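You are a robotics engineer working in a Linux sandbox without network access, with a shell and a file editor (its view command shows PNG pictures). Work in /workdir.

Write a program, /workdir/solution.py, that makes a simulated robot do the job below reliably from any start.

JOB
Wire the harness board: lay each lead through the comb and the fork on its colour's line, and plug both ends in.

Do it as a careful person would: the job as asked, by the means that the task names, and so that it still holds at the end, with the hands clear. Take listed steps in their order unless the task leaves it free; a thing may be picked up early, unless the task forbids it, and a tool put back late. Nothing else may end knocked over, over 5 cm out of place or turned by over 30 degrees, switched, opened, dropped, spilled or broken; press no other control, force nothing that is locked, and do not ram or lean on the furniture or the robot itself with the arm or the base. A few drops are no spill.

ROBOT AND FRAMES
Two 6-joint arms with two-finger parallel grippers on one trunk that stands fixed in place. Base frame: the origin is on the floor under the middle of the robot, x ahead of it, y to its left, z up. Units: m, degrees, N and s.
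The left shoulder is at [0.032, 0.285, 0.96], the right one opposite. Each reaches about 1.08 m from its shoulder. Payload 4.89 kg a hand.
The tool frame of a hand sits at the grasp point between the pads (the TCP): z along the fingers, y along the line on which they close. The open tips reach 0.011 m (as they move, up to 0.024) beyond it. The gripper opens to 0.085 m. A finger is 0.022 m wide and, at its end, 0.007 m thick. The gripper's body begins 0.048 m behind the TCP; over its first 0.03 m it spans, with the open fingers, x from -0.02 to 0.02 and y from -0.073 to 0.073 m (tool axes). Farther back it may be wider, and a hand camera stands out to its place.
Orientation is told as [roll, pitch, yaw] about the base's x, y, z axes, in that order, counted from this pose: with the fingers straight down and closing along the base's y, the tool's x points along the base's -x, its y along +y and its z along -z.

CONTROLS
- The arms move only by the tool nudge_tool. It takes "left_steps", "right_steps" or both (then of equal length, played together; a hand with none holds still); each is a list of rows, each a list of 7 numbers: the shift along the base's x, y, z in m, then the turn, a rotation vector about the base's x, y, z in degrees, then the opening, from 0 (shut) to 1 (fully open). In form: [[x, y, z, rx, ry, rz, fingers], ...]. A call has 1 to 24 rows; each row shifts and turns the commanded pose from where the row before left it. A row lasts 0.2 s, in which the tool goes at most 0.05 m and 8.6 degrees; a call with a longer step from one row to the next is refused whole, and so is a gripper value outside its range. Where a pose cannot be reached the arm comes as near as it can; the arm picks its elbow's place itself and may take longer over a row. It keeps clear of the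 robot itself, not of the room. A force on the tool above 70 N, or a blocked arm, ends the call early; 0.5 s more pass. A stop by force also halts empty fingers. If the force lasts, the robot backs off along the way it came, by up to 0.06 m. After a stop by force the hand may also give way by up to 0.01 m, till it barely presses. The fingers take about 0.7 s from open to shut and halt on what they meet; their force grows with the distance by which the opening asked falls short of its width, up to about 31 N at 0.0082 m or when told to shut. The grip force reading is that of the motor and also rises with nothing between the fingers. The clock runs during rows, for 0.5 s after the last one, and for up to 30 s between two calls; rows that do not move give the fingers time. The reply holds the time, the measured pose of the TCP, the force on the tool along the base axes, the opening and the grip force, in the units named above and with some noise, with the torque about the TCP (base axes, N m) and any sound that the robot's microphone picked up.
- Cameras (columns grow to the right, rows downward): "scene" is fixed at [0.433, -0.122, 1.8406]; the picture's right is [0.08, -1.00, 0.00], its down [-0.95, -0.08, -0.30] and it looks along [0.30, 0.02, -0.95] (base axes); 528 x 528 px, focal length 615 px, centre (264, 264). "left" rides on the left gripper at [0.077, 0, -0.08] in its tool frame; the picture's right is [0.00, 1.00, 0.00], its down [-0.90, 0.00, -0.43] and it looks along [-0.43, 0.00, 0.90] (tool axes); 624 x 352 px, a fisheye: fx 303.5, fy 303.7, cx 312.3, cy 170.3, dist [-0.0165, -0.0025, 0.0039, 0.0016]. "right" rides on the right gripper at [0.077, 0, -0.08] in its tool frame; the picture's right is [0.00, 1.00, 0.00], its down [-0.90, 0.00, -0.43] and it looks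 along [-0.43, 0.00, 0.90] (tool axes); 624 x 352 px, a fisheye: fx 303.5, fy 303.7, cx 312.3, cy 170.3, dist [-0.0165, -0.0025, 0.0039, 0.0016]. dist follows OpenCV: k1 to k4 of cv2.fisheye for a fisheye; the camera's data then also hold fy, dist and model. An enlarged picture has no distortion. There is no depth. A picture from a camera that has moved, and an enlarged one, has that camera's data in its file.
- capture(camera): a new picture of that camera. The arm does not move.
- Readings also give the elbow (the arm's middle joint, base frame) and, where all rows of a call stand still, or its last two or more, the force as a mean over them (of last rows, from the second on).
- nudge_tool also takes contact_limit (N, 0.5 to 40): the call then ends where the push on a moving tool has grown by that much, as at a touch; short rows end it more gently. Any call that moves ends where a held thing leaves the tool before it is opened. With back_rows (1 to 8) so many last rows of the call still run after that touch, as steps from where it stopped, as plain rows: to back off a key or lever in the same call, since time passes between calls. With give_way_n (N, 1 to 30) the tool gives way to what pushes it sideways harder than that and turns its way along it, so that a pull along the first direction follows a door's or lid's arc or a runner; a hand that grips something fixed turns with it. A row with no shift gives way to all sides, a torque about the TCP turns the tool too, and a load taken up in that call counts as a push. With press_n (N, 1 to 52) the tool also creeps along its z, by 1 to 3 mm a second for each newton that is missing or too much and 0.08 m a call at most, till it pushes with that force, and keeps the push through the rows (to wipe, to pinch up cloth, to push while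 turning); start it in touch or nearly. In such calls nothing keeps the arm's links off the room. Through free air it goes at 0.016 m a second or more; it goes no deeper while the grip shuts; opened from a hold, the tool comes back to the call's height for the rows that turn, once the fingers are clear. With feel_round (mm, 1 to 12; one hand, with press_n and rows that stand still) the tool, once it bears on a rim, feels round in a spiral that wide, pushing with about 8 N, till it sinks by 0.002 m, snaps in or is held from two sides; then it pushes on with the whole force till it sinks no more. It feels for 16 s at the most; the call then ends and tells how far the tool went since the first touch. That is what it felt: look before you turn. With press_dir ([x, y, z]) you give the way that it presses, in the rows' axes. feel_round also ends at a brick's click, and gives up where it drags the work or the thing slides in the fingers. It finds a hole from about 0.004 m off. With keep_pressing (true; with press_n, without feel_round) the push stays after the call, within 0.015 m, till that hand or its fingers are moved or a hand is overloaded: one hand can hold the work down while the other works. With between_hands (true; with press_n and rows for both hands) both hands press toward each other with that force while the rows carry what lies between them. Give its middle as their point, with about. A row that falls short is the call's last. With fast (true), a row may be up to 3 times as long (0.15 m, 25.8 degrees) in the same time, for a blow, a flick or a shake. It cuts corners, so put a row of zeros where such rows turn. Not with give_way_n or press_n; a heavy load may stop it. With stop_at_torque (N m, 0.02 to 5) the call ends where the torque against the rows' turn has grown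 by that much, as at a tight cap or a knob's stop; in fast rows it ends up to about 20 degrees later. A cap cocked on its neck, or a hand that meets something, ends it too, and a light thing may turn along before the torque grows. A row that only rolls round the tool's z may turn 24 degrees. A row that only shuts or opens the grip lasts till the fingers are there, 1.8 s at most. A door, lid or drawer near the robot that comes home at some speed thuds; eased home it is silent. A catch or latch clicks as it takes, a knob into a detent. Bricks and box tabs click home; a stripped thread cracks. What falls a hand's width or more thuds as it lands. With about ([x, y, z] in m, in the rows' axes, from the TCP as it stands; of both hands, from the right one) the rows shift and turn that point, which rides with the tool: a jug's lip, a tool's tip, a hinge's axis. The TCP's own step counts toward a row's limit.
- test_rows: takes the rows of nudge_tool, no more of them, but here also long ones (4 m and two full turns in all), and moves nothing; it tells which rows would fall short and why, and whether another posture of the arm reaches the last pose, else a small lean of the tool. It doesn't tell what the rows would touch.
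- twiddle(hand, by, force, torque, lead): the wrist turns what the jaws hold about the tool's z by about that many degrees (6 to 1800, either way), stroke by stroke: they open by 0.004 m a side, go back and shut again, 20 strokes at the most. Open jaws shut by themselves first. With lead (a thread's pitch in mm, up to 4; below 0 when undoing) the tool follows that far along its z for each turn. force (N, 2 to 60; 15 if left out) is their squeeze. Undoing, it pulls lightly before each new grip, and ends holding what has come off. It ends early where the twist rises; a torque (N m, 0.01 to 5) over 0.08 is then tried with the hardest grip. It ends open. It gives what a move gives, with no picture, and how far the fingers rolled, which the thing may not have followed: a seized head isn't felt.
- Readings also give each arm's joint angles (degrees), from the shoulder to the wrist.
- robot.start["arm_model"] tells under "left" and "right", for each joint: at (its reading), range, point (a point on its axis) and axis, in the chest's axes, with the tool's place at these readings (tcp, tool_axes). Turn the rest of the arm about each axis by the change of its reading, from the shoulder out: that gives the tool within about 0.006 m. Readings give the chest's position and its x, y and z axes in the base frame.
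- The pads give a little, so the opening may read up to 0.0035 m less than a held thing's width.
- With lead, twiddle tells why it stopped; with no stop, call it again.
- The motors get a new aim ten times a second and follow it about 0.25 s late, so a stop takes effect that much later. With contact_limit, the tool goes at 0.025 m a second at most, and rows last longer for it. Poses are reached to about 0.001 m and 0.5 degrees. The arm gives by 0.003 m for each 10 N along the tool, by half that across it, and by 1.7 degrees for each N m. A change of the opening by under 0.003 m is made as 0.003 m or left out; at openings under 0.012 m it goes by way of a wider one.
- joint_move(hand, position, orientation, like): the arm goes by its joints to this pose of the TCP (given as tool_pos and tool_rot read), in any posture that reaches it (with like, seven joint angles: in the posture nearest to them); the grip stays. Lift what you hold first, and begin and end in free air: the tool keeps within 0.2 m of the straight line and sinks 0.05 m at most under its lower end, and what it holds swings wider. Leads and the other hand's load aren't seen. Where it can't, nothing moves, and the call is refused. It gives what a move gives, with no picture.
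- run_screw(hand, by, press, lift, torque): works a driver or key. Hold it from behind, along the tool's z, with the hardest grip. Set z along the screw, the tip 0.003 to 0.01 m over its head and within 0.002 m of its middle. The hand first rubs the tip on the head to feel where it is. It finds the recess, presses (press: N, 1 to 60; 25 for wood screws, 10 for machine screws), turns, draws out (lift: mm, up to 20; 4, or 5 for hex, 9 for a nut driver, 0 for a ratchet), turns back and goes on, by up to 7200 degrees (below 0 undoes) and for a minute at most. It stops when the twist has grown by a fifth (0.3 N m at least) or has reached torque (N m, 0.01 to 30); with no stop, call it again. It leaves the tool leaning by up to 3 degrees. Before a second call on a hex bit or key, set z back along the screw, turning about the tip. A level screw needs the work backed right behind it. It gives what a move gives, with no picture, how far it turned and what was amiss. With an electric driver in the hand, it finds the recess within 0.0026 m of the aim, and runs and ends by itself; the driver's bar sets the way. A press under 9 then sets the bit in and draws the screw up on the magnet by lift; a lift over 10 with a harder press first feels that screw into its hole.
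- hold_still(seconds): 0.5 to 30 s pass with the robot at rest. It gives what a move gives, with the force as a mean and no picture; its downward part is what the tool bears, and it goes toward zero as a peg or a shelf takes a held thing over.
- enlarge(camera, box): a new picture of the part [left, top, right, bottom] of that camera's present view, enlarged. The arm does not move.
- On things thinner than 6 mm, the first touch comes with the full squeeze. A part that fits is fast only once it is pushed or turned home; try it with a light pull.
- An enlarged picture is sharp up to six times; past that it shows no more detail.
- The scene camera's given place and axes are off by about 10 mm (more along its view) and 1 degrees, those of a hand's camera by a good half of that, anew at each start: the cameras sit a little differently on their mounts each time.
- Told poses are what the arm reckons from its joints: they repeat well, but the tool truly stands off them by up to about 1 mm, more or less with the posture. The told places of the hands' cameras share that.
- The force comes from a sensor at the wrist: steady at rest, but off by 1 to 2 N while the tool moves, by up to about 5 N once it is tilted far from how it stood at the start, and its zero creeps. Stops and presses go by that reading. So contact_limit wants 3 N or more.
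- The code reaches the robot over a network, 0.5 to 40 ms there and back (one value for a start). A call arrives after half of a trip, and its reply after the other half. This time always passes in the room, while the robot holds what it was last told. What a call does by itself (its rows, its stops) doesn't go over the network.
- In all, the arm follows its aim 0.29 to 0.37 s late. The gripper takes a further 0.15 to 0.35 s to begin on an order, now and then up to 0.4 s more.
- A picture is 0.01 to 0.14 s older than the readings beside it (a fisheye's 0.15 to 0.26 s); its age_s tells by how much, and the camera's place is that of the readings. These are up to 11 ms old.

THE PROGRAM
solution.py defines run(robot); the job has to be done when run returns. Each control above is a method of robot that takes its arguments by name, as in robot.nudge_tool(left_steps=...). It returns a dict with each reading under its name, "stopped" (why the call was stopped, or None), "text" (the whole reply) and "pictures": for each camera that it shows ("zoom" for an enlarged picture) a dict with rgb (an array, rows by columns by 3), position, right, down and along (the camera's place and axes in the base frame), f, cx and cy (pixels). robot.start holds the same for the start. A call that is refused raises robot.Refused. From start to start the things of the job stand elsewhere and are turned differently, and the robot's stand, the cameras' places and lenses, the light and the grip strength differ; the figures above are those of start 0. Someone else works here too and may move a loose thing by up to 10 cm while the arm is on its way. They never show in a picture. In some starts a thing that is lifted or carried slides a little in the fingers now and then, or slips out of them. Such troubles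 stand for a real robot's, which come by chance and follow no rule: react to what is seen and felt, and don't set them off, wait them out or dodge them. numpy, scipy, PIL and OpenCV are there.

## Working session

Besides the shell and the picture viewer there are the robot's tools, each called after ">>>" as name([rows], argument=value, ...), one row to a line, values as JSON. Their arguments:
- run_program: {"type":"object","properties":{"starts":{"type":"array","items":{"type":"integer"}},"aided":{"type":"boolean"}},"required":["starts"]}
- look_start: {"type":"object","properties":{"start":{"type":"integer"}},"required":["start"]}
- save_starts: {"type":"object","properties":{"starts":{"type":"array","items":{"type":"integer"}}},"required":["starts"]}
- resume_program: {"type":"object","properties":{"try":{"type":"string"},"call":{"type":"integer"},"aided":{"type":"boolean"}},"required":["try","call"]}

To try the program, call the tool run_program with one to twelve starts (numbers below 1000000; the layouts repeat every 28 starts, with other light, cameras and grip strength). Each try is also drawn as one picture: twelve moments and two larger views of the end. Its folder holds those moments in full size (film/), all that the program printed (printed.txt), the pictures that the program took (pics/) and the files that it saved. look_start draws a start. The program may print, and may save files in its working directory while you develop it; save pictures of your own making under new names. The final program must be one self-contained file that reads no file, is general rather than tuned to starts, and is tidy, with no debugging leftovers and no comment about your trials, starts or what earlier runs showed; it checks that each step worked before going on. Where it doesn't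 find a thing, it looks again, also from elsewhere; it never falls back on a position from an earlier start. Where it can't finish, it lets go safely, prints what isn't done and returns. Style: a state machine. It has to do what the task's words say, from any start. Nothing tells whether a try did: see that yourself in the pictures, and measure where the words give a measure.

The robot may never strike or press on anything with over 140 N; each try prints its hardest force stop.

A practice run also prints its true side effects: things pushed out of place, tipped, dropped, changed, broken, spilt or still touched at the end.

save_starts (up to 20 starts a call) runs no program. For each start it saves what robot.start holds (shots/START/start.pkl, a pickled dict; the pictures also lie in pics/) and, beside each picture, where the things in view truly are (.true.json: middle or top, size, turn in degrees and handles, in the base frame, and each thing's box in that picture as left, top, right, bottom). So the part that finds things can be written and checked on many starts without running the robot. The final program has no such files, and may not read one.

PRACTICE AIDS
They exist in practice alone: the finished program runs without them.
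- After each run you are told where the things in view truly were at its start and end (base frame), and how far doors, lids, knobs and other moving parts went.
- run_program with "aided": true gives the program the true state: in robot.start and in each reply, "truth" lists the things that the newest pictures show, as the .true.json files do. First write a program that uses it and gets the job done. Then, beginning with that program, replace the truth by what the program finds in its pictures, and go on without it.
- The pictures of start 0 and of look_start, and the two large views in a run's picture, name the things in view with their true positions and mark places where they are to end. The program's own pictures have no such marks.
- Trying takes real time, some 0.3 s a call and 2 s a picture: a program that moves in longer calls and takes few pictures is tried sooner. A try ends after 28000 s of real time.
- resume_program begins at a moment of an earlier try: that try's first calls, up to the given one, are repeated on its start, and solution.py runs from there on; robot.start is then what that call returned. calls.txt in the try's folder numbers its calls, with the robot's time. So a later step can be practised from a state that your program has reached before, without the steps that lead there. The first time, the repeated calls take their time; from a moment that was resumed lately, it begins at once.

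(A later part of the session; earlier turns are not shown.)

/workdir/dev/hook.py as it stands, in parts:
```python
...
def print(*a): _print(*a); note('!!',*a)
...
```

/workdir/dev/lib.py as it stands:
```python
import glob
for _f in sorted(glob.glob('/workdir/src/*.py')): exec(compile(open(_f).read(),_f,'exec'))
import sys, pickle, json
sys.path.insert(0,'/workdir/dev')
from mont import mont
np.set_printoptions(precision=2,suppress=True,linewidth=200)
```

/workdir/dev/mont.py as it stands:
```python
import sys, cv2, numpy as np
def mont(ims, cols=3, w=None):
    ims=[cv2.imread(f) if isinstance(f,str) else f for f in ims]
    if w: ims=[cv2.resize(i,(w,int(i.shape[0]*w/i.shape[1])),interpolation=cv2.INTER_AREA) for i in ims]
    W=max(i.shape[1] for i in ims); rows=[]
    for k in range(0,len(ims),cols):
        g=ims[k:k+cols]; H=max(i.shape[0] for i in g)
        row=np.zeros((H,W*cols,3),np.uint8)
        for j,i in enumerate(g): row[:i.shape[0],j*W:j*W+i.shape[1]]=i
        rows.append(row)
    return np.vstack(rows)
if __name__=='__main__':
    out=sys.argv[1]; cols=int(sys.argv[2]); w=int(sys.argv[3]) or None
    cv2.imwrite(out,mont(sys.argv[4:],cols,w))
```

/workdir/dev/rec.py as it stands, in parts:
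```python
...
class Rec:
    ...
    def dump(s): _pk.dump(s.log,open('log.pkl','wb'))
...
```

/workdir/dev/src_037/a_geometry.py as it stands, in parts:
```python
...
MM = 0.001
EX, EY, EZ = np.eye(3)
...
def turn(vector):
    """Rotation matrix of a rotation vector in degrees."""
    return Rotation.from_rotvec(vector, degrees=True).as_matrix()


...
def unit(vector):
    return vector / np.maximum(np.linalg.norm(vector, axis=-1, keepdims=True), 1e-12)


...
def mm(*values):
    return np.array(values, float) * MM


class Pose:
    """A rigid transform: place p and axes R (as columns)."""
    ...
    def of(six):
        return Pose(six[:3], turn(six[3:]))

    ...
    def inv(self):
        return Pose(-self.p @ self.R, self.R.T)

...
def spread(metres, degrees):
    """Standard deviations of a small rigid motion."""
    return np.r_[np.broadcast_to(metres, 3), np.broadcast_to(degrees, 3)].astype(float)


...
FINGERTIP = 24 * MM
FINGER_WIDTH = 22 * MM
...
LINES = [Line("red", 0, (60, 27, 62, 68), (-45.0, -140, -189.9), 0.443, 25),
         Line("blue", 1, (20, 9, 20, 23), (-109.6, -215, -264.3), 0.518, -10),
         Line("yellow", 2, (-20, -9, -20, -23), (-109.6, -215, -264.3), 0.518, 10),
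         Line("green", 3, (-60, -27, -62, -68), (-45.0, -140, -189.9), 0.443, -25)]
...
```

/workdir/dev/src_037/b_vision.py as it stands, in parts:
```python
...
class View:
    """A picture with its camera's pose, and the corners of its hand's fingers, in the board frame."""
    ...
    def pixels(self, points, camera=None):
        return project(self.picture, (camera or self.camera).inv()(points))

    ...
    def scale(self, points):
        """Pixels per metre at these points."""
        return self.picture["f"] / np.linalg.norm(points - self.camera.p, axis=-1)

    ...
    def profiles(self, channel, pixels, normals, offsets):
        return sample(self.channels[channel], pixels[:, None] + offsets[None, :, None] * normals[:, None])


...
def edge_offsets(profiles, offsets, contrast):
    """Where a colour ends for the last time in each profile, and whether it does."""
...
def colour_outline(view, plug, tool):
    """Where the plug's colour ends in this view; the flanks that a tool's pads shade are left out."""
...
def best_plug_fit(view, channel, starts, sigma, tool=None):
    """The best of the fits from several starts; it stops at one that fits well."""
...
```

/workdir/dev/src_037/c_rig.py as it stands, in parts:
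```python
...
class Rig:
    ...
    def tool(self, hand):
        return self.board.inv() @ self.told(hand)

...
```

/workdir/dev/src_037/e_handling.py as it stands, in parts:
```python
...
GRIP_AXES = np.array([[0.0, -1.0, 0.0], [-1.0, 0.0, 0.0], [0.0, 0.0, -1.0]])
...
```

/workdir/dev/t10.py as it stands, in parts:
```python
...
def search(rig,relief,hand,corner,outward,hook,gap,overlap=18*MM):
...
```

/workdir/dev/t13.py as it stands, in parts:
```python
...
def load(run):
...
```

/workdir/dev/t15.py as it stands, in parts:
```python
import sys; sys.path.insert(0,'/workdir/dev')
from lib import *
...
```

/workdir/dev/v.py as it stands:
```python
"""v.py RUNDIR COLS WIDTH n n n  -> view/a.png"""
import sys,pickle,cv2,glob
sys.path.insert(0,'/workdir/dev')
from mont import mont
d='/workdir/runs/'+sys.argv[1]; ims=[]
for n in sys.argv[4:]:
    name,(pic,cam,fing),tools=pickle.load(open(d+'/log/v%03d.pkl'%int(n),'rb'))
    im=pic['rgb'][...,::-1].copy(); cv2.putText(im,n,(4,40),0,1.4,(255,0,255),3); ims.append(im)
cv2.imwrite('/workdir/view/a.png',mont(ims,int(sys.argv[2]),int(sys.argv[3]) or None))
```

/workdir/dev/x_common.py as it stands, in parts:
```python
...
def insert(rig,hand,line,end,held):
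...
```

```bash
cd /workdir && grep -n "" runs/039_start107/out.txt | sed -n 1,130p | cut -c1-220
```

```text
1:== n0 t0 find_board 
2:       mv n1 l [ 380.1  499.9 1049.7] err [ 0.1 -0.1 -0.3] F [ 0.2 -0.4  0.4] gap 25.2 r [ 379.6 -500.4 1050.1] err [-0.4 -0.4  0.1] F [-0.4 -0.4  0.1] gap 24.8
3:== n2 t2 calibrate 
4:       mv n3 l [ -0.  153.9 219.4] err [-0.  -0.2  0.6] F [-0.1  0.   1.2] gap 85.2 r [   0.4 -163.7  218.3] err [ 0.4  0.4 -0.5] F [-0.  -0.5 -0.1] gap 85.2
5:     solve_mounts 2 shots [779.9  -1.8 753.2  -0.    0.    0.2] worst 0.1
6:       mv n6 l [  0.5 257.9 173.1] err [0.5 0.9 0.1] F [0.3 0.5 1.1] gap 85.2 r [  -0.3 -266.5  174. ] err [-0.3  0.6  1. ] F [-1.3  0.8  1. ] gap 85.2
7:     solve_mounts 4 shots [779.8   0.  751.3  -0.    0.    0. ] worst 0.4
8:       mv n9 l [-88.4 209.1 130. ] err [ 0.6 -0.6  0.9] F [-0.1  0.   1.1] gap 85.2 r [ -89.5 -220.6  128.8] err [-0.5 -1.  -0.3] F [-1.4 -0.5 -0.6] gap 85.2
9:     solve_mounts 6 shots [778.4   1.1 751.6  -0.    0.    0.1] worst 2.5
10:       mv n12 l [-36.  241.7 161.6] err [-0.1 -0.1 -0.4] F [-1.1 -1.   0.3] gap 85.2 r [ -35.9 -251.   161.6] err [-0.   0.9 -0.4] F [-0.4 -0.2 -0.3] gap 85.2
11:     solve_mounts 8 shots [778.3   0.8 751.5  -0.    0.    0.1] worst 2.3
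12:== n14 t16 survey 
13:       mv n15 l [-398.5  500.2  298.8] err [-1.   0.3  0.3] F [ 0.7 -0.   0.3] gap 24.8 r [-399.  -500.   298.4] err [ 0.2  0.1 -0.1] F [ 0.1 -0.3 -0.2] gap 25.6
14:   bench {'red': ([[170, 141, 93], [187, -347, -87]], 0.0), 'blue': ([[189, 291, 90], [198, -274, -87]], 0.0), 'yellow': ([[133, 210, 90], [133, -355, -90]], 0.0), 'green': ([[-147, 272, 90], [-145, -219, -90]], 0.0)}
15:== n24 t20 look green
16:       mv n25 l [-146.2  271.4   79.2] err [ 0.4 -0.1 -0.8] F [0.2 0.5 0.8] gap 24.8 r [-144.4 -219.    80.4] err [ 0.2 -0.1  0.4] F [-0.2 -0.2  0.1] gap 25.6
17:     best_plug_fit n26 [-146.   270.2   -4.4   -1.     0.8    0.5] share 0.94
18:     best_plug_fit n27 [-144.8 -218.2   -4.8    3.4   -1.2  179.8] share 0.99
19:== n27 t26 grasp green
20:       mv n28 l [-146.1  267.2   30.2] err [-0.1  1.1  0.8] F [-0.3 -0.6  0.6] gap 24.8 r [-145.1 -215.    29.7] err [-0.3 -0.7  0.7] F [-0.6 -0.4  0.2] gap 25.6
21:       mv n29 l [-146.   266.    13.3] err [ 0.  -0.1 -0.1] F [0.3 0.1 0.7] gap 24.8 r [-144.3 -213.7   12.6] err [ 0.5  0.6 -0.4] F [-0.6 -0.7  0.2] gap 25.6
22:       mv n30 l [-146.   266.    13.5] err [-0.  -0.   0.2] F [-0.  -0.1  1.1] gap 18.0 r [-144.3 -213.7   12.8] err [-0.  -0.   0.2] F [-0.2 -0.2  0.5] gap 18.0
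23:       mv n31 l [-146.5  265.6   58.4] err [-0.5 -0.4 -0.1] F [-0.1 -0.5 -0.1] gap 18.0 r [-144.3 -213.5   57.2] err [ 0.   0.2 -0.6] F [-0.6 -0.3 -0.3] gap 18.0
24:== n31 t34 carry green
25:     best_plug_fit n32 [  0.    4.7 -18.6   0.3   0.3   0.1] share 0.87
26:     best_plug_fit n33 [ -2.1  13.1 -27.3   8.3  -0.5   0.6] share 0.72
27:       mv n34 l [-104.4  255.3  148.2] err [-0.1 -0.4 -0.5] F [-0.8 -0.1  0.1] gap 18.0 r [-102.6 -208.2  159.6] err [-0.2 -0.6  0.7] F [-0.8 -0.2 -0.3] gap 18.0
28:       mv n35 l [-59.7 212.5  39.1] err [0.5 0.1 0.4] F [-0.9 -0.2  1.1] gap 18.0 r [  22.7 -173.4  273. ] err [ 0.3  0.2 -0.3] F [ 0.3 -0.5 -1.2] gap 18.0
29:== n35 t43 plug_junction green
30:     best_plug_fit n36 [  0.    4.8 -18.2   0.4   0.1   0.1] share 0.88
31:       mv n37 l [-60.  223.2  38.1] err [-0.2 -0.1  0.2] F [ 0.1 -1.3  1. ] gap 18.0 r [  22. -163.  273.] err [-0.7 -0.6  0. ] F [ 0.2 -1.1 -1.1] gap 18.0
32:     n38 stopped in row 14 (left hand): the force on the tool changed by as much as was asked; the  | snap
33:       mv n38 l [-60.3 237.2  38.6] err [ -0.5 -13.1   0.7] F [ 1.8 -2.5  0.5] gap 18.0 r [  23.  -136.6  273. ] err [ 0.3 -1.2  0. ] F [ 0.2 -0.4 -0.8] gap 18.0
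34:       mv n39 l [-59.6 236.6  37.8] err [ 0.2  2.4 -0.1] F [-2.2  4.6  1.9] gap 18.0 r [  21.8 -151.2  273.2] err [-0.9  0.3  0.2] F [-0.  -0.3 -1.4] gap 18.0
35:       mv n40 l [-59.7 236.7  37.9] err [ 0.1  0.7 -0. ] F [-0.3  0.7  0.6] gap 18.0 r [  22.4 -149.8  273.5] err [-0.3 -0.1  0.5] F [ 0.3 -0.7 -0.9] gap 18.0
36:       mv n41 l [-59.7 236.7  36.9] err [ 0.  0. -1.] F [-0.2  0.6  0.6] gap 26.8
37:       mv n42 l [-59.9 236.5  85.6] err [-0.2 -0.1  0.6] F [-0.3 -0.2 -0. ] gap 26.8
38:== n42 t53 lay_comb green
39:     best_plug_fit n43 [ -2.1  12.6 -26.3   7.4   0.4   0.4] share 0.75
40:       mv n44 l [-43.7 146.2 149.1] err [0.2 0.2 0.1] F [-0.9  0.4  0.4] gap 26.8 r [  25.4 -160.3  251.7] err [ 0.2 -0.3 -0.5] F [ 0.4 -0.4 -0.9] gap 18.0
41:     cord_offset n45 ch3 y75 -4.1
42:       mv n46 l [-43.7 146.  149.1] err [0.2 0.  0.1] F [-0.7  0.5  0.8] gap 26.8 r [  37.4 -157.1  250.8] err [-0.1  0.4 -0.4] F [ 0.2 -0.6 -1.1] gap 18.0
43:     cord_offset n47 ch3 y75 -1.1
44:       mv n48 l [-43.4 145.8 148.1] err [ 0.5 -0.2 -0.9] F [-0.5  0.4  0.8] gap 26.8 r [  49.7 -187.6  163.5] err [ 0.7 -0.8  0.3] F [ 0.1 -0.8 -1. ] gap 18.0
45:     cord_offset n49 ch3 y75 -2.3
46:== n49 t60 lay_fork green
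47:       mv n50 l [-30.6  63.1 149.4] err [-0.9 -0.1  0.4] F [-0.4  0.9  0.5] gap 26.8 r [-104.7 -183.1  171.3] err [-0.2  0.9 -0. ] F [ 0.8 -0.5 -1. ] gap 18.0
48:     cord_offset n51 ch3 y-45 3.2
49:       mv n52 l [-29.4  62.9 148.4] err [ 0.3 -0.3 -0.6] F [-0.7  0.6  1.1] gap 26.8 r [-118.9 -179.7  169.8] err [ 0.2 -0.2 -0.3] F [ 0.9 -0.3 -0.5] gap 18.0
50:     cord_offset n53 ch3 y-45 -2.8
51:       mv n54 l [-29.6  63.9 149.6] err [0.1 0.7 0.6] F [-0.9  0.8  0.5] gap 26.8 r [-123.5 -189.4  115.8] err [-0.3  0.1  0.3] F [ 0.5 -0.5 -0.7] gap 18.0
52:     cord_offset n55 ch3 y-45 2.3
53:== n55 t66 lay_slack green
54:       mv n57 r [ -70.4 -143.6   47.9] err [-0.6  0.1  0.1] F [-0.5 -0.4  0.7] gap 18.0
55:       mv n58 l [  0.6 148.1 148.7] err [ 0.1  0.2 -0.3] F [-0.1  0.2  0.9] gap 26.8
56:       mv n60 l [-90.  147.3 148.6] err [-0.5 -0.5 -0.4] F [-0.4  0.5  1. ] gap 26.8
57:     cord_offset n59 ch3 y75 2.6
58:     cord_offset n61 ch3 y75 2.8
59:     cord_offset n59 ch3 y75 2.6
60:     cord_offset n61 ch3 y75 2.8
61:     cord_offset n59 ch3 y-45 3.5
62:     cord_offset n61 ch3 y-45 3.3
63:     cord_offset n59 ch3 y-45 3.5
64:     cord_offset n61 ch3 y-45 3.5
65:== n61 t76 plug_holder green
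66:     best_plug_fit n62 [ -2.1  12.3 -26.3   7.5   1.    0.5] share 0.75
67:       mv n63 r [ -69.2 -154.6   47.7] err [0.3 0.3 0.4] F [-0.4  0.   0.4] gap 18.0
68:     n64 stopped in row 13 (right hand): the force on the tool changed by as much as was asked; the | None
69:       mv n64 r [ -69.6 -165.1   47.4] err [-0.1 16.8  0.1] F [0.4 3.9 1.1] gap 18.0
70:       mv n65 r [ -68.8 -144.5   47.2] err [ 0.7 -0.6 -0.1] F [-0.6 -0.4  0.4] gap 18.0
71:     best_plug_fit n66 [ -1.7  12.4 -26.3   7.4   1.3   0.7] share 0.74
72:       mv n67 r [ -69.  -155.3   47.6] err [ 0.  -0.4  0.5] F [-0.4  0.1  0.5] gap 18.0
73:     n68 stopped in row 13 (right hand): the force on the tool changed by as much as was asked; the | None
74:       mv n68 r [ -69.9 -165.1   47.7] err [-0.9 16.8  0.6] F [0.1 4.5 1.7] gap 18.0
75:       mv n69 r [ -68.3 -144.8   46.5] err [ 0.8 -0.9 -0.6] F [-0.4 -0.6 -0. ] gap 18.0
76:     best_plug_fit n70 [ -1.8  12.3 -26.9   7.7   1.1   0.6] share 0.74
77:       mv n71 r [ -69.7 -154.8   47.6] err [-0.5 -0.  -0.3] F [-0.3 -0.1  0.1] gap 18.0
78:     n72 stopped in row 13 (right hand): the force on the tool changed by as much as was asked; the | None
79:       mv n72 r [ -69.9 -165.5   48.1] err [-0.8 16.3  0.2] F [0.  2.3 1.3] gap 18.0
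80:       mv n73 r [ -68.4 -144.4   47.9] err [ 0.8 -0.6  0. ] F [-0.3 -0.2  0.6] gap 18.0
81:     best_plug_fit n74 [ -2.   12.9 -26.6   7.8   0.9   0.6] share 0.73
82:       mv n75 r [ -69.4 -154.8   47.4] err [-0.1 -0.2 -0.4] F [-0.3  0.2  0.6] gap 18.0
83:     n76 stopped in row 13 (right hand): the force on the tool changed by as much as was asked; the | None
84:       mv n76 r [ -70.1 -165.1   47.6] err [-0.8 16.5 -0.2] F [0.6 3.3 0.6] gap 18.0
85:       mv n77 r [ -69.3 -144.2   48.1] err [ 0.1 -0.6  0.3] F [-0.4 -0.4  0.3] gap 18.0
86:!! green: the plug does not go home in the holder
87:== n77 t103 recover green
88:       mv n78 r [ -69.1 -141.3   51. ] err [ 0.2 -0.3  0. ] F [-0.5 -0.5  0.5] gap 18.0
89:       mv n79 r [ -69.4 -138.6   33.5] err [ 0.1  0.3 -0.1] F [-0.5 -0.7  0.7] gap 18.0
90:       mv n80 r [ -69.5 -138.6   33.5] err [-0.1  0.  -0. ] F [-0.3  0.   0.5] gap 42.0
91:       mv n81 r [ -69.4 -142.5   84.3] err [-0.4 -0.5 -0.7] F [-0.8  0.1 -0.1] gap 42.0
92:== n81 t109 survey green
93:       mv n82 l [-398.   500.   298.5] err [-0.5  0.1 -0. ] F [ 0.2 -0.2  0.5] gap 24.0 r [-398.9 -499.   298.9] err [0.3 1.1 0.4] F [-0.1 -0.3 -0.2] gap 24.8
94:   bench {'red': ([[170, 141, 93], [187, -347, -87]], 0.6), 'blue': ([[189, 291, 90], [198, -274, -87]], 0.6), 'yellow': ([[134, 210, 90], [133, -356, -90]], 0.6), 'green': ([[-62, -168, -72]], 0.0)} chart [264.5 -91.
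95:== n91 t112 look green
96:       mv n92 r [ -61.3 -168.5   92.5] err [ 0.4 -0.5  0.5] F [-0.1 -0.7  0.1] gap 24.8
97:     best_plug_fit n93 [ -65.6 -168.6   22.2    5.6    5.2 -179.3] share 0.21
98:     best_plug_fit n93 [ -62.1 -166.5    7.5   -4.6    2.3 -160.6] share 0.91
99:== n93 t119 grasp green
100:       mv n94 r [ -63.1 -163.3   41.5] err [ 0.3 -0.6  0.2] F [-0.  -0.2  0.2] gap 24.8
101:       mv n95 r [ -63.5 -162.    25.2] err [-0.1  0.7 -0.1] F [-0.5 -0.2 -0. ] gap 24.8
102:       mv n96 r [ -63.6 -163.1   25.3] err [-0.1 -1.1  0.1] F [-0.2  0.   0.5] gap 18.0
103:       mv n97 r [ -64.1 -163.1   70.1] err [-0.5  0.  -0.2] F [-0.2 -0.3 -0.1] gap 18.0
104:== n97 t126 lay_comb green
105:     best_plug_fit n98 [ -2.4  13.4 -27.9   6.9  -1.2   0.1] share 0.70
106:       mv n99 r [ -63.4 -157.7   94.7] err [ 0.7  0.4 -0.4] F [-0.  -0.4 -0.1] gap 18.0
107:       mv n100 l [-43.4 147.  149.1] err [0.5 1.  0.1] F [-1.4  0.5  1.1] gap 24.0 r [  22.5 -159.6  252.6] err [-1.2 -0.7 -0.6] F [-0.2 -0.4 -1.2] gap 18.0
108:     cord_offset n101 ch3 y75 -8.0
109:       mv n102 l [-43.7 146.1 149.1] err [0.2 0.1 0.1] F [-1.3  0.5  1.1] gap 24.0 r [  47.7 -153.8  251. ] err [ 0.3  0.1 -0.2] F [ 0.1 -0.4 -1.6] gap 18.0
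110:     cord_offset n103 ch3 y75 -0.2
111:       mv n104 l [-44.  145.  149.1] err [-0.1 -1.   0.1] F [-0.6 -0.1  0.9] gap 24.0 r [  56.6 -183.3  163.9] err [-0.3  0.   0.1] F [ 0.2 -0.7 -1.3] gap 18.0
112:     cord_offset n105 ch3 y75 -2.4
113:== n105 t138 lay_fork green
114:       mv n106 l [-29.4  63.3 149. ] err [0.3 0.1 0. ] F [-0.4  0.3  1. ] gap 24.0 r [-105.  -182.4  172.5] err [ 0.3 -0.   0.1] F [ 1.  -0.4 -0.9] gap 18.0
115:     cord_offset n107 ch3 y-45 -5.5
116:       mv n108 l [-29.4  63.5 149. ] err [0.3 0.3 0. ] F [-0.8  0.4  1. ] gap 24.0 r [-102.3 -194.5  118.3] err [-0.2  0.2  0.5] F [ 1.  -0.1 -0.4] gap 18.0
117:     cord_offset n109 ch3 y-45 -2.3
118:== n109 t142 lay_slack green
119:       mv n111 r [ -71.3 -144.1   48.9] err [-0.3 -1.1 -0.4] F [-0.4 -0.2  0.7] gap 18.0
120:       mv n112 l [ -0.2 148.1 149. ] err [-0.7  0.2  0. ] F [-0.7 -0.4  1. ] gap 24.0
121:       mv n114 l [-89.4 147.9 149.2] err [0.1 0.1 0.2] F [-0.1  0.5  0.8] gap 24.0
122:     cord_offset n113 ch3 y75 -1.2
123:     cord_offset n115 ch3 y75 -2.0
124:     cord_offset n113 ch3 y75 -1.9
125:     cord_offset n115 ch3 y75 -1.7
126:     cord_offset n113 ch3 y-45 2.1
127:     cord_offset n115 ch3 y-45 2.1
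128:     cord_offset n113 ch3 y-45 2.1
129:     cord_offset n115 ch3 y-45 2.1
130:== n115 t153 plug_holder green
```

```bash
cd /workdir && python3 dev/v.py 039_start107 4 400 5 8 11 14 32 33 62 98; sed -n 260,500p src/b_vision.py; grep -h "solve_mounts 8" runs/03[2-7]*/out.txt | awk '{print $NF}' | sort -n | tr '\n' ' '
```

```text
# --------------------------------------------------------------------------
# Plugs
# --------------------------------------------------------------------------

def ring(y, radius):
    angles = np.radians(np.arange(0, 360, 20))
    return np.column_stack([radius * np.cos(angles), np.full(len(angles), y), radius * np.sin(angles)])


NOSE_CORNERS = box_corners(mm(-6, 13, -4), mm(6, 22.5, 4))
BOOT_CORNERS = np.vstack([ring(y * MM, radius * MM) for y, radius in ((-13, 4.45), (-17, 4.15), (-23, 3.0))])
CORD_STUB = np.vstack([ring(y * MM, 2.15 * MM) for y in (-23, -40)])


def silhouette(view, plug, corners):
    """Points on a convex part's silhouette (plug frame) and their outward normals in the picture."""
    pixels = view.pixels(plug(corners))
    hull = ConvexHull(pixels).vertices
    spacing = max(2.5, 0.4 * MM * view.scale(plug.p))
    points, normals = [], []
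    for i, j in zip(hull, np.roll(hull, -1)):
        edge = pixels[j] - pixels[i]
        count = max(1, round(length(edge) / spacing))
        points.append(corners[i] + np.outer((np.arange(count) + 0.5) / count, corners[j] - corners[i]))
        normals.append(np.tile(unit(np.array([edge[1], -edge[0]])), (count, 1)))
    return np.vstack(points), np.vstack(normals)


def depth_inside(view, plug, corners, points):
    """How far (m) the points appear inside a convex part's silhouette."""
    planes = ConvexHull(view.pixels(plug(corners))).equations
    return -(view.pixels(plug(points)) @ planes[:, :2].T + planes[:, 2]).max(axis=1) / view.scale(plug.p)


def colour_outline(view, plug, tool):
    """Where the plug's colour ends in this view; the flanks that a tool's pads shade are left out."""
    points, normals = silhouette(view, plug, BODY_CORNERS)
    keep = np.ones(len(points), bool)
    if tool is not None:
        x, _, z = (tool.inv() @ plug)(points).T
        keep &= (np.abs(points[:, 0]) < 7.7 * MM) | (np.abs(x) > FINGER_WIDTH / 2 + MM) | (z > FINGERTIP - MM)
    toward_nose = unit(plug.inv()(view.camera.p))[1]
    parts = []
    if abs(toward_nose) > 0.15:
        near = NOSE_CORNERS if toward_nose > 0 else BOOT_CORNERS
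        keep &= depth_inside(view, plug, near, points) < -0.8 * MM
        edge, outward = silhouette(view, plug, near)
        over_body = depth_inside(view, plug, BODY_CORNERS, edge) > 0.8 * MM
        parts.append((edge[over_body], -outward[over_body]))
    if toward_nose < -0.15:
        edge, outward = silhouette(view, plug, CORD_STUB)
        over_boot = (edge[:, 1] > -23.1 * MM) & (np.abs(edge[:, 0]) < 1.5 * MM)
        parts.append((edge[over_boot], outward[over_boot]))
    points, normals = map(np.vstack, zip((points[keep], normals[keep]), *parts))
    shown = view.shows(view.pixels(plug(points)), 4)
    return points[shown], normals[shown]


def fit_plug(view, channel, start, sigma, reaches, tool=None):
    """The plug's pose fitted to the outline of its colour, and the share of the outline that fits."""
    x, share = np.zeros(6), 0.0
    scale = view.scale(start.p)
    for reach in reaches:
        plug = start @ Pose.of(x)
        points, normals = colour_outline(view, plug, tool)
        if len(points) < 12:
            return start, 0.0
        pixels = view.pixels(plug(points))
        offsets = np.arange(-reach * scale - 3, reach * scale + 3, 0.5)
        shift, found = edge_offsets(view.profiles(channel, pixels, normals, offsets), offsets, 18)
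        if found.sum() < 12:
            return start, 0.0
        edge = pixels + normals * shift[:, None]

        def residuals(six):
            return ((view.pixels((start @ Pose.of(six))(points)) - edge) * normals).sum(axis=1)[found]

        x = robust_fit(residuals, x, sigma, max(1.0, 0.25 * reach * scale))
        share = float((np.abs(residuals(x)) < max(1.0, 0.3 * MM * scale)).sum() / len(points))
    return start @ Pose.of(x), share


def best_plug_fit(view, channel, starts, sigma, tool=None):
    """The best of the fits from several starts; it stops at one that fits well."""
    best = (starts[0], 0.0)
    for start in starts:
        best = max(best, fit_plug(view, channel, start, sigma, mm(3, 2, 1, 0.5, 0.35), tool), key=lambda fit: fit[1])
        if best[1] > 0.88:
            break
    return best


# --------------------------------------------------------------------------
# The bench seen from above
# --------------------------------------------------------------------------

def ground_z(points):
    """Height of the board or the table under these points."""
    return np.where(np.all(np.abs(points[..., :2]) < BOARD_HALF, axis=-1), 0.0, TABLE_Z)


class Plan:
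    """Views redrawn as seen from above, at a height over the board and the table."""

    def __init__(self, views, low, high, height, cell=MM):
        self.low, self.cell = np.array(low[:2]), cell
        x, y = np.meshgrid(np.arange(low[0], high[0], cell), np.arange(low[1], high[1], cell), indexing="ij")
        self.points = np.dstack([x, y, np.zeros_like(x)])
        self.points[..., 2] = ground_z(self.points) + height
        self.seen = np.zeros(x.shape, bool)
        self.rgb = np.zeros(x.shape + (3,), np.uint8)
        for view in views:
            pixels = view.pixels(self.points)
            new = view.shows(pixels) & (sample(view.hidden(), pixels) == 0) & ~self.seen
            self.rgb[new] = sample(view.rgb, pixels)[new]
            self.seen |= new
        self.masks = colour_masks(self.rgb)
        self.light = self.rgb.max(axis=-1).astype(np.float32)

    def cells(self, points):
        """Column and row of these points."""
        return (np.asarray(points)[..., 1::-1] - self.low[::-1]) / self.cell

    def at(self, image, points):
        return sample(np.asarray(image, np.float32), self.cells(points))

    def plugs(self, channel):
        """(score, pose) of every patch of this colour with a dark nose and boot, best first."""
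        solid = morph(self.masks[channel], cv2.MORPH_OPEN, 5 * MM / self.cell)
        count, labels = cv2.connectedComponents(solid.astype(np.uint8))
        headings = np.arange(0, 360, 3)
        ahead = np.array([turn(heading * EZ)[:, 0] for heading in headings])[:, None]
        aside = np.cross(ahead, EZ)
        colourless = self.seen & ~self.masks.any(axis=0)
        coloured = self.masks[channel].astype(np.float32)
        found = []
        for label in range(1, count):
            patch = self.points[labels == label]
            if not 150 < len(patch) * (self.cell / MM) ** 2 < 1300:
                continue
            middle = patch.mean(axis=0)

            def mean(image, ys, xs):
                x, y = np.array(list(itertools.product(xs, ys))).T[..., None] * MM
                return self.at(image, middle + x * aside + y * ahead).mean(axis=1)

            around = max(np.percentile(mean(self.light, [36, 42], [0]), 60), 40.0)
            dark = np.clip(1.7 - 2 * self.light / around, 0, 1) * colourless + 0.3 * ~self.seen
            nose, boot = mean(dark, [16, 18, 20], [-3, 0, 3]), mean(dark, [-16, -18, -20], [-1, 1])
            score = (nose + boot + np.minimum(nose, boot) + mean(coloured, [-26, -28, -30], [-1, 0, 1])
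                     - mean(coloured, [18, 22, 26], [-1, 0, 1]))
            best = int(np.argmax(ndimage.gaussian_filter1d(score, 1.5, mode="wrap")))
            if score[best] > 1.2:
                found.append((float(score[best]), flat_plug(middle, headings[best])))
        return sorted(found, key=lambda entry: -entry[0])

    def trace(self, channel, a, b):
        """The way from a to b that keeps best to this colour, as points."""
        stride = 2
        cost = np.select([self.masks[channel], ~self.seen, self.masks.any(axis=0)], [1.0, 2.5, 5.0], 10.0)
        cost, points = cost[::stride, ::stride], self.points[::stride, ::stride].reshape(-1, 3)
        index = np.arange(cost.size).reshape(cost.shape)
        inner = index[1:-1, 1:-1].ravel()
        steps = [(inner + row * cost.shape[1] + column, math.hypot(row, column))
                 for row, column in ((0, 1), (1, -1), (1, 0), (1, 1))]
        weights = np.concatenate([(cost.flat[inner] + cost.flat[outer]) * span for outer, span in steps])
        graph = sparse.csr_matrix((weights, (np.tile(inner, 4), np.concatenate([outer for outer, _ in steps]))),
                                  shape=(cost.size, cost.size))
        first, last = (inner[np.argmin(np.linalg.norm(level(points[inner] - end), axis=1))] for end in (a, b))
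        before = dijkstra(graph, directed=False, indices=first, return_predecessors=True)[1]
        way = [last]
        while way[-1] != first:
            way.append(before[way[-1]])
        return points[way]


def locate_plug(view, channel, guess):
    """The pose of the plug near the guess, however it lies, or None."""
    plan = Plan([view], guess.p - 0.06, guess.p + 0.06, BODY_HALF[2], 0.5 * MM)
    patches = sorted((pose for _, pose in plan.plugs(channel)), key=lambda pose: length(pose.p - guess.p))
    starts = [rough @ Pose(mm(0, 0, rise), turn([pitch, roll, 0])) for rough in patches[:1] + [guess]
              for pitch, roll, rise in ((0, 0, 0), (0, 90, 2), (0, 25, 3), (0, -25, 3), (15, 0, 4), (-15, 0, 4))]
    plug, share = best_plug_fit(view, channel, starts, spread(mm(5, 5, 2), (6, 8, 10)))
    if plug.R[2, 2] < 0:
        plug = plug @ Pose(R=turn(180 * EY))
    return plug if share > 0.65 else None


def shows_seated(views, line, end):
    """Whether the views show this socket's plug, with its dark boot where it is when pushed home."""
    seat = line.seat(end)
    body = seat(np.array(list(itertools.product(mm(-4, 0, 4), mm(-9, -6, -3), BODY_HALF[2:]))))
    boot = seat(np.array([mm(0, y, 3.5) for y in (-18, -19, -20)]))
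    view = min(views, key=lambda view: np.abs(view.pixels(seat.p) / view.rgb.shape[1::-1] - 0.5).max())
    if not view.shows(view.pixels(boot)).all():
        return True
    on_body, on_boot = (sample(view.channels[line.channel], view.pixels(points)[None]).mean() for points in (body, boot))
    coloured = sample(view.masks[line.channel].astype(np.float32), view.pixels(body)[None]).mean()
    return coloured > 0.5 and on_boot < 0.4 * on_body


def sticks_in(view, line, end):
    """Whether a close view shows a plug with its nose in this socket."""
    seat = line.seat(end)
    starts = [seat @ Pose(-out * EY) for out in mm(0, 4, 8)]
    plug, share = best_plug_fit(view, line.channel, starts, spread(mm(1, 3, 1), 4))
    aside, ahead, over = seat.inv()(plug.p)
    return share > 0.5 and math.hypot(aside, over) < 4 * MM and ahead > -10 * MM


def cord_offset(view, channel, gate, height):
    """How far along x from the gate's middle the cord seems to pass at this height, or None.

    The printed line has the cord's colour but is too thin to hold the disc.
    """
    plan = Plan([view], gate - mm(60, 10, 0), gate + mm(60, 10, 0), height, 0.2 * MM)
    radius = 1.5 * MM * (1 - height / view.camera.p[2])
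    cord = morph(morph(plan.masks[channel], cv2.MORPH_CLOSE, 3), cv2.MORPH_OPEN, radius / plan.cell)
    labels, count = ndimage.label(cord[:, cord.shape[1] // 2])
    offsets = [plan.points[labels == label, 0, 0].mean() - gate[0] for label in range(1, count + 1)]
    return min(offsets, key=abs, default=None)


def lies_in(a, b, channel, gate):
    """Whether two views from places side by side show the cord low between the gate's pins."""
    height, baseline = CORD_RADIUS, a.camera.p[0] - b.camera.p[0]
    for _ in range(2):
        offsets = [cord_offset(view, channel, gate, height) for view in (a, b)]
        if None in offsets or abs(baseline) < 70 * MM:
            return False
        share = baseline / (baseline - offsets[0] + offsets[1])
        cord = a.camera.p + share * (gate + (offsets[0], 0.0, height) - a.camera.p)
        height = np.clip(cord[2], 0.0, PIN_HEIGHT)
    return abs(cord[0] - gate[0]) < SLOT_PITCH / 2 and abs(cord[2]) < PIN_HEIGHT / 2
1.3 1.5 1.5 1.7 1.7 1.7 1.8 1.8 1.9 2.0 2.1 2.1 2.1 2.1 2.2 2.2 2.3 2.5 2.5 2.5 2.7 2.7 3.0 3.4 3.4 3.5 3.5 3.6 
```

View /workdir/view/a.png

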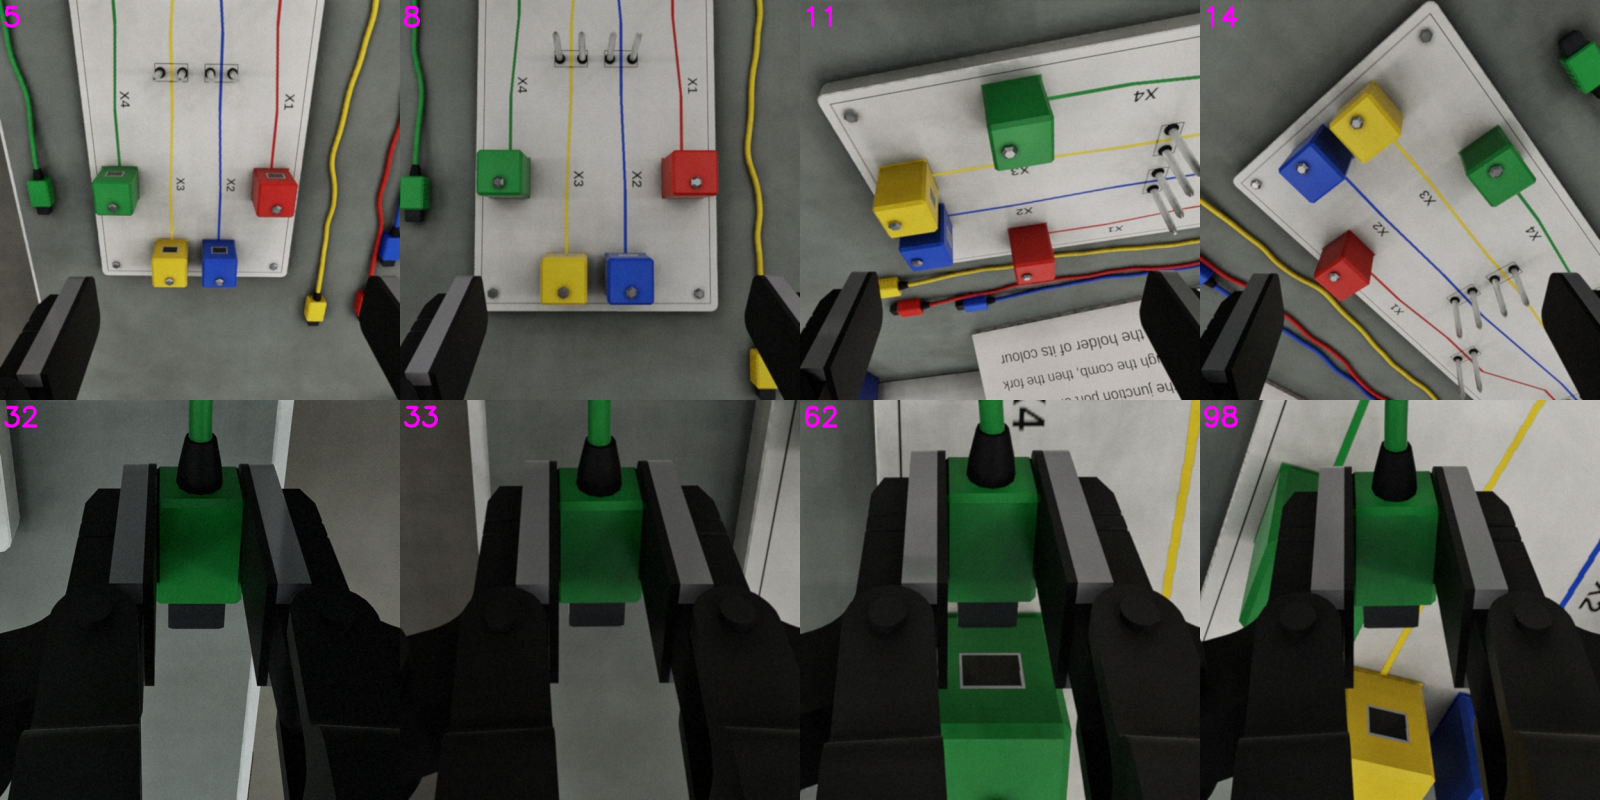

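```bash
cd /workdir && cat dev/t15.py; cat > dev/t22.py <<'EOF'
"""t22.py RUN n ch : in-hand fit overlay"""
import sys,pickle,glob
sys.path.insert(0,'/workdir/dev')
exec(''.join(open(f).read() for f in sorted(glob.glob('/workdir/src/*.py'))))
from mont import mont
np.set_printoptions(precision=1,suppress=True,linewidth=200)
def six(P): return P.six()*[1e3,1e3,1e3,1,1,1]
ims=[]
run=sys.argv[1]; ch=int(sys.argv[2])
for n in map(int,sys.argv[3:]):
    name,(pic,cam,fing),tools=pickle.load(open('/workdir/runs/%s/log/v%03d.pkl'%(run,n),'rb'))
    view=View(pic,Pose.of(cam),fing); tool=Pose.of(tools[name])
    plug=tool@Pose(mm(-4,0,17.8),GRIP_AXES)
    starts = [plug @ Pose(mm(0, ahead, -lower), turn(pitch * EX)) for pitch in (0, 20, -20) for ahead, lower in ((0, 0), (5, 0), (-5, 0), (0, 4))]
    fit,share=best_plug_fit(view,ch,starts,spread(mm(0.7, 4, 4), (10, 0.4, 0.4)), tool)
    print(n,six(Pose((0,0,0),GRIP_AXES).inv()@tool.inv()@fit),share,'cam in tool',six(tool.inv()@view.camera))
    for P in (plug,fit):
        im=pic['rgb'][...,::-1].copy(); im=np.clip(im.astype(float)*1.8,0,255).astype(np.uint8)
        pts,nr=colour_outline(view,P,tool); px=view.pixels(P(pts)); sc=view.scale(P.p)
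        off=np.arange(-1*MM*sc-3,1*MM*sc+3,.5); sh,fo=edge_offsets(view.profiles(ch,px,nr,off),off,18)
        k=2; im=cv2.resize(im,None,fx=k,fy=k,interpolation=cv2.INTER_CUBIC)
        for p,s,f,nn in zip(px,sh,fo,nr):
            cv2.circle(im,tuple(np.round((p+.5)*k).astype(int)),2,(255,0,255),-1)
            if f: cv2.circle(im,tuple(np.round((p+nn*s+.5)*k).astype(int)),1,(0,255,255),-1)
        c=((view.pixels(plug.p)+.5)*k).astype(int); h=int(24*MM*sc*k)
        ims.append(im[max(0,c[1]-h):c[1]+h,max(0,c[0]-h):c[0]+h])
cv2.imwrite('/workdir/view/a.png',mont(ims,2,700))
EOF
python3 dev/t22.py 039_start107 3 32 33
```

```text
import sys; sys.path.insert(0,'/workdir/dev')
from lib import *
class _R:
    class Refused(Exception): pass
def state(run,n):
    src=open('/workdir/dev/hook.py').read()
    g=dict(globals()); import pickle as _pk; g['_pk']=_pk
    exec(src[src.index('def vdump'):src.index('_enl=')]+'_Bench=Bench.__init__\n'+src[src.index('def _dec'):src.index('RIGKEYS=')],g)
    name,st,rg,sf=_pk.load(open('/workdir/runs/%s/log/s%03d.pkl'%(run,n),'rb'))
    r=_R(); r.start=_pk.load(open('/workdir/runs/%s/log/start.pkl'%run if not __import__('os').path.exists(sf) else sf,'rb'))
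    w=Wiring(r); w.__dict__.update(g['_dec'](st)); w.rig.__dict__.update(g['_dec'](rg)); return w
def show(relief,pts=None,name='/workdir/view/a.png',box=None,scale=1):
    h=np.clip((relief.height+0.012)/0.06,0,1); img=cv2.applyColorMap((h*255).astype(np.uint8),cv2.COLORMAP_VIRIDIS)
    img=(0.6*img+0.4*relief.plan.rgb[...,::-1]).astype(np.uint8)
    img=cv2.resize(img,None,fx=scale,fy=scale,interpolation=cv2.INTER_NEAREST)
    if pts is not None:
        bad=pts[:,2]-relief._under(relief.height,pts)<0.3*MM
        for (u,v),b,z in zip(relief.plan.cells(pts),bad,pts[:,2]):
            if z<0.04: cv2.circle(img,(int((u+.5)*scale),int((v+.5)*scale)),1,(0,0,255) if b else (255,255,255),-1)
    if box is not None:
        c=(relief.plan.cells(np.array([box]))[0]*scale).astype(int); img=img[max(0,c[1]-300):c[1]+300,max(0,c[0]-400):c[0]+400]
    cv2.imwrite(name,img)
32 [  0.    4.7 -18.7   0.3  -0.1  -0. ] 0.8680555555555556 cam in tool [ 71.5  -6.9 -78.1 -20.  -20.   88.3]
33 [ -1.9  12.6 -26.7   7.8   0.9   0.8] 0.7555555555555555 cam in tool [ 78.2  -9.1 -79.9 -19.9 -19.6  88.4]
```

View /workdir/view/a.png

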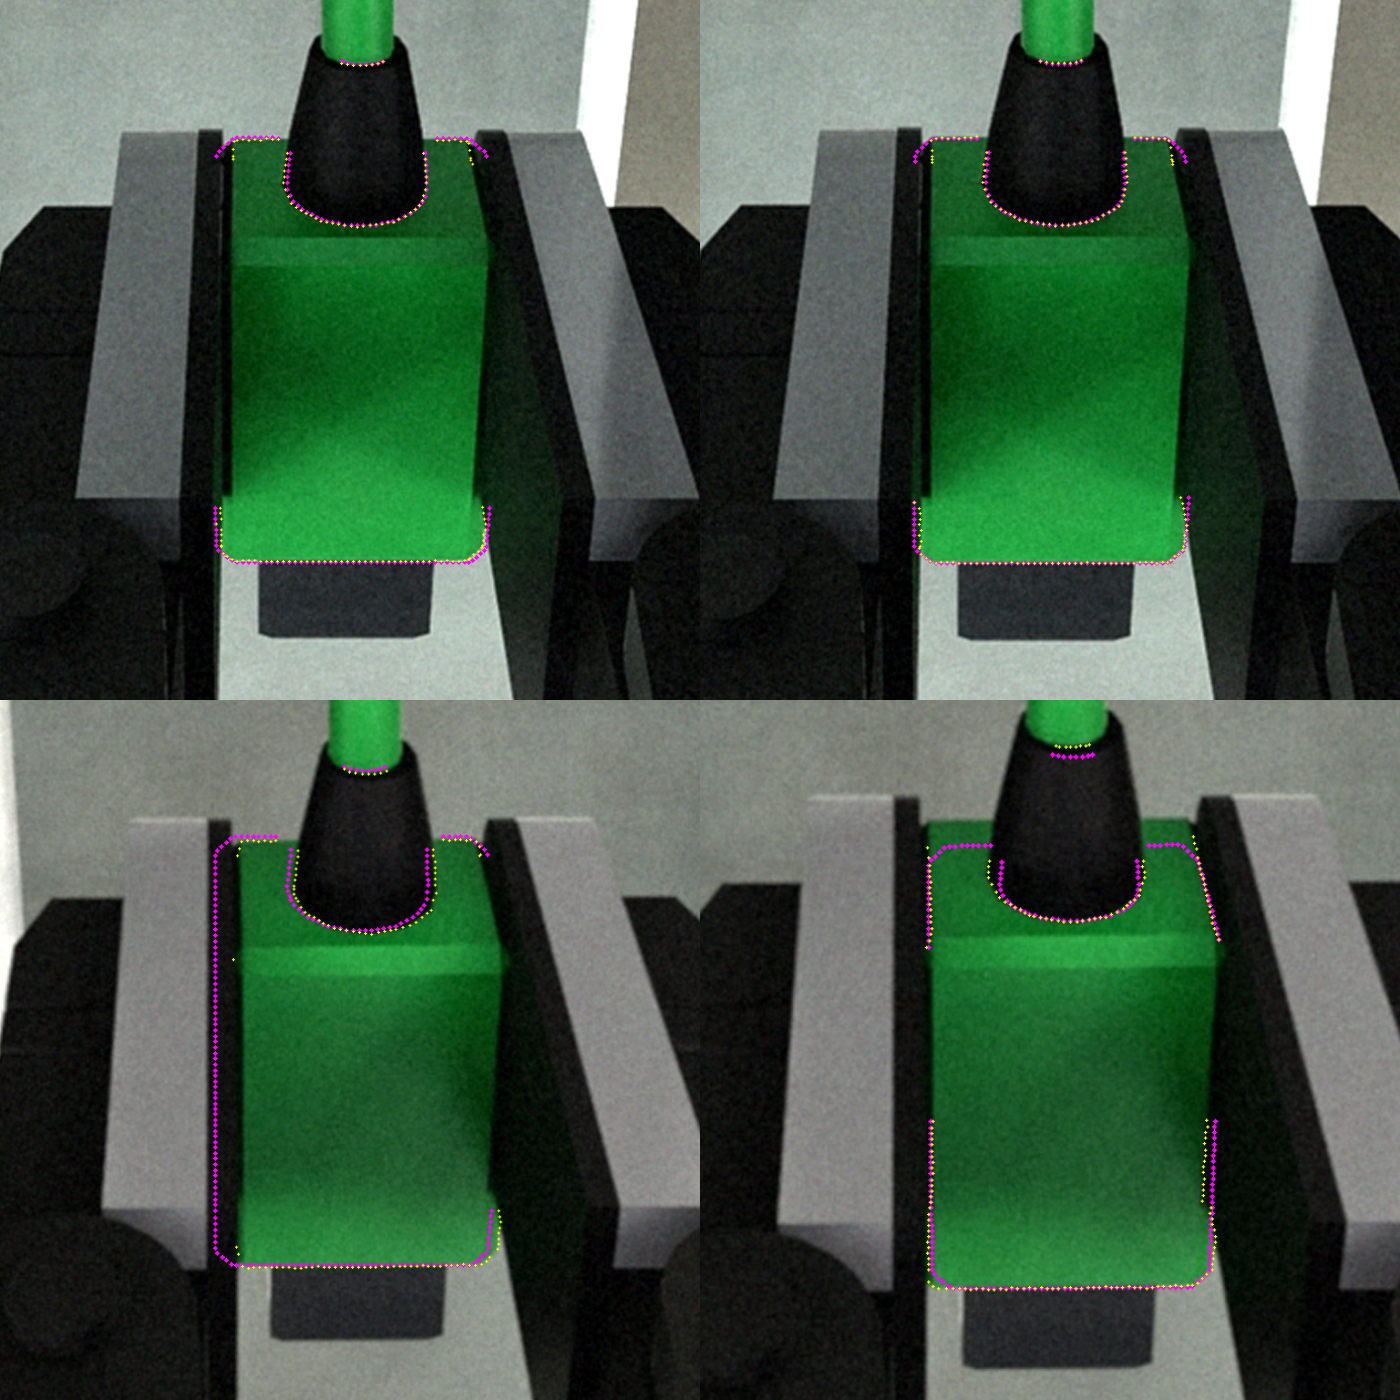

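```bash
cd /workdir && cat > dev/t23.py <<'EOF'
"""in-hand fits on logged carry views: old vs ray test"""
import sys,pickle,glob,re
from multiprocessing import Pool
exec(''.join(open(f).read() for f in sorted(glob.glob('/workdir/src/*.py'))))
np.set_printoptions(precision=1,suppress=True,linewidth=200)
def six(P): return P.six()*[1e3,1e3,1e3,1,1,1]
CH={l.name:l.channel for l in LINES}
jobs=[]
for f in sorted(glob.glob('/workdir/runs/0[23]*/out.txt')):
    d=f[:-8]; t=open(f).read().split('\n')
    for i,l in enumerate(t):
        m=re.match(r'== n(\d+) t\d+ carry (\w+)',l)
        if m and int(d.split('/')[-1][:3])>=26:
            for k in (1,2):
                mm_=re.search(r'best_plug_fit n(\d+)',t[i+k]) if i+k<len(t) else None
                if mm_: jobs.append((d,int(mm_[1]),CH[m[2]]))
old=colour_outline
def make(thr):
    def f(view,plug,tool):
        pts,nr=old(view,plug,None)
        a=(tool.inv()@plug)(pts); rays=a[:,None]+unit(tool.inv()(view.camera.p)-a)[:,None]*mm(*range(0,44,2))[:,None]
        x,y,z=np.moveaxis(np.abs(rays[...,:2]),-1,0).tolist()+[rays[...,2]]; x,y=np.array(x),np.array(y)
        hid=((x<FINGER_WIDTH/2+MM)&(y>thr*MM)&(z<FINGERTIP)).any(axis=1)
        return pts[~hid],nr[~hid]
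    return f
def job(j):
    global colour_outline
    d,n,ch=j
    try: name,(pic,cam,fing),tools=pickle.load(open(d+'/log/v%03d.pkl'%n,'rb'))
    except Exception: return None
    view=View(pic,Pose.of(cam),fing); tool=Pose.of(tools[name])
    plug=tool@Pose(mm(-4,0,17.8),GRIP_AXES)
    starts = [plug @ Pose(mm(0, ahead, -lower), turn(pitch * EX)) for pitch in (0, 20, -20) for ahead, lower in ((0, 0), (5, 0), (-5, 0), (0, 4))]
    out=[(tool.inv()@view.camera).p[1]*1e3]
    for f in (old,make(7.7),make(7.0)):
        colour_outline=f
        fit,share=best_plug_fit(view,ch,starts,spread(mm(0.7, 4, 4), (10, 0.4, 0.4)), tool)
        out+=list(six(Pose((0,0,0),GRIP_AXES).inv()@tool.inv()@fit)[:4])+[share]
    return j,out
if __name__=='__main__':
    print(len(jobs))
    with Pool(8) as p: R=[r for r in p.map(job,jobs) if r]
    pickle.dump(R,open('/workdir/dev/t23.pkl','wb'))
    A=np.array([r[1] for r in R])
    for lo,hi in ((0,3),(3,6),(6,8),(8,20)):
        s=(abs(A[:,0])>=lo)&(abs(A[:,0])<hi); print('cam y',lo,hi,s.sum())
        for k in range(3):
            B=A[s,1+5*k:6+5*k]*[1,1,1,1,100]; print('   med',np.median(B,0),'mad',1.48*np.median(abs(B-np.median(B,0)),0),'p5',np.percentile(B,5,0),'p95',np.percentile(B,95,0))
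EOF
nproc; time OMP_NUM_THREADS=1 python3 dev/t23.py
```

```text
2
286
cam y 0 3 192
   med [ -0.3   4.7 -19.1   0.1  92.8] mad [0.7 0.5 0.6 0.4 3.7] p5 [ -1.    3.7 -20.6  -0.6  87. ] p95 [  0.8   5.5 -18.3   1.6  97.4]
   med [ -0.3   4.5 -18.8  -0.1 100. ] mad [0.7 0.5 0.6 0.4 0. ] p5 [ -1.    3.5 -20.4  -0.8  98.2] p95 [  0.8   5.2 -18.    1.4 100. ]
   med [ -0.3   4.4 -18.8  -0.2 100. ] mad [0.7 0.5 0.6 0.4 0. ] p5 [ -0.9   3.4 -20.4  -0.9 100. ] p95 [  0.8   5.1 -17.9   1.3 100. ]
cam y 3 6 61
   med [  0.2   4.6 -19.    0.2  91.3] mad [0.4 0.7 0.6 0.6 3.1] p5 [ -1.1   3.3 -20.   -0.5  86.6] p95 [  1.1   5.6 -18.    0.9  95.9]
   med [  0.3   4.4 -18.8  -0.  100. ] mad [0.4 0.6 0.6 0.6 0. ] p5 [ -1.2   3.1 -19.8  -0.7  86.8] p95 [  1.1   5.5 -17.6   1.2 100. ]
   med [  0.2   4.3 -18.7  -0.1 100. ] mad [0.4 0.6 0.5 0.6 0. ] p5 [ -1.2   3.  -19.7  -0.8  99. ] p95 [  1.1   5.4 -17.5   0.7 100. ]
cam y 6 8 29
   med [  0.4   4.4 -19.    0.2  89.2] mad [0.8 0.8 0.4 0.3 2.9] p5 [ -1.    2.1 -20.2  -0.4  86.3] p95 [  1.    5.2 -18.3   2.8  93.7]
   med [  0.5   4.3 -18.8  -0.  100. ] mad [0.8 0.6 0.3 0.3 0. ] p5 [ -1.    2.  -20.   -0.5  97.3] p95 [  1.1   5.  -18.2   2.7 100. ]
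   med [  0.4   4.2 -18.7  -0.1 100. ] mad [0.8 0.6 0.4 0.4 0. ] p5 [ -1.    1.9 -19.9  -0.6  99.4] p95 [  1.1   4.9 -18.1   2.6 100. ]
cam y 8 20 4
   med [ -0.7   4.  -18.9  -0.3  86.5] mad [0.2 0.6 0.4 0.4 1.9] p5 [ -1.7   3.4 -25.5  -0.6  77.2] p95 [ -0.5  11.3 -18.5   6.6  88.4]
   med [ -0.7   3.8 -18.5  -0.4  99.1] mad [0.2 0.6 0.3 0.4 0.7] p5 [ -0.8   3.3 -18.7  -0.7  98.4] p95 [ -0.6   4.6 -18.2   0.2  99.9]
   med [ -0.7   3.7 -18.4  -0.5 100. ] mad [0.2 0.6 0.3 0.4 0. ] p5 [ -0.8   3.2 -18.7  -0.8 100. ] p95 [ -0.5   4.5 -18.1   0.1 100. ]
real	0m39.874s
user	1m9.441s
sys	0m4.113s
```

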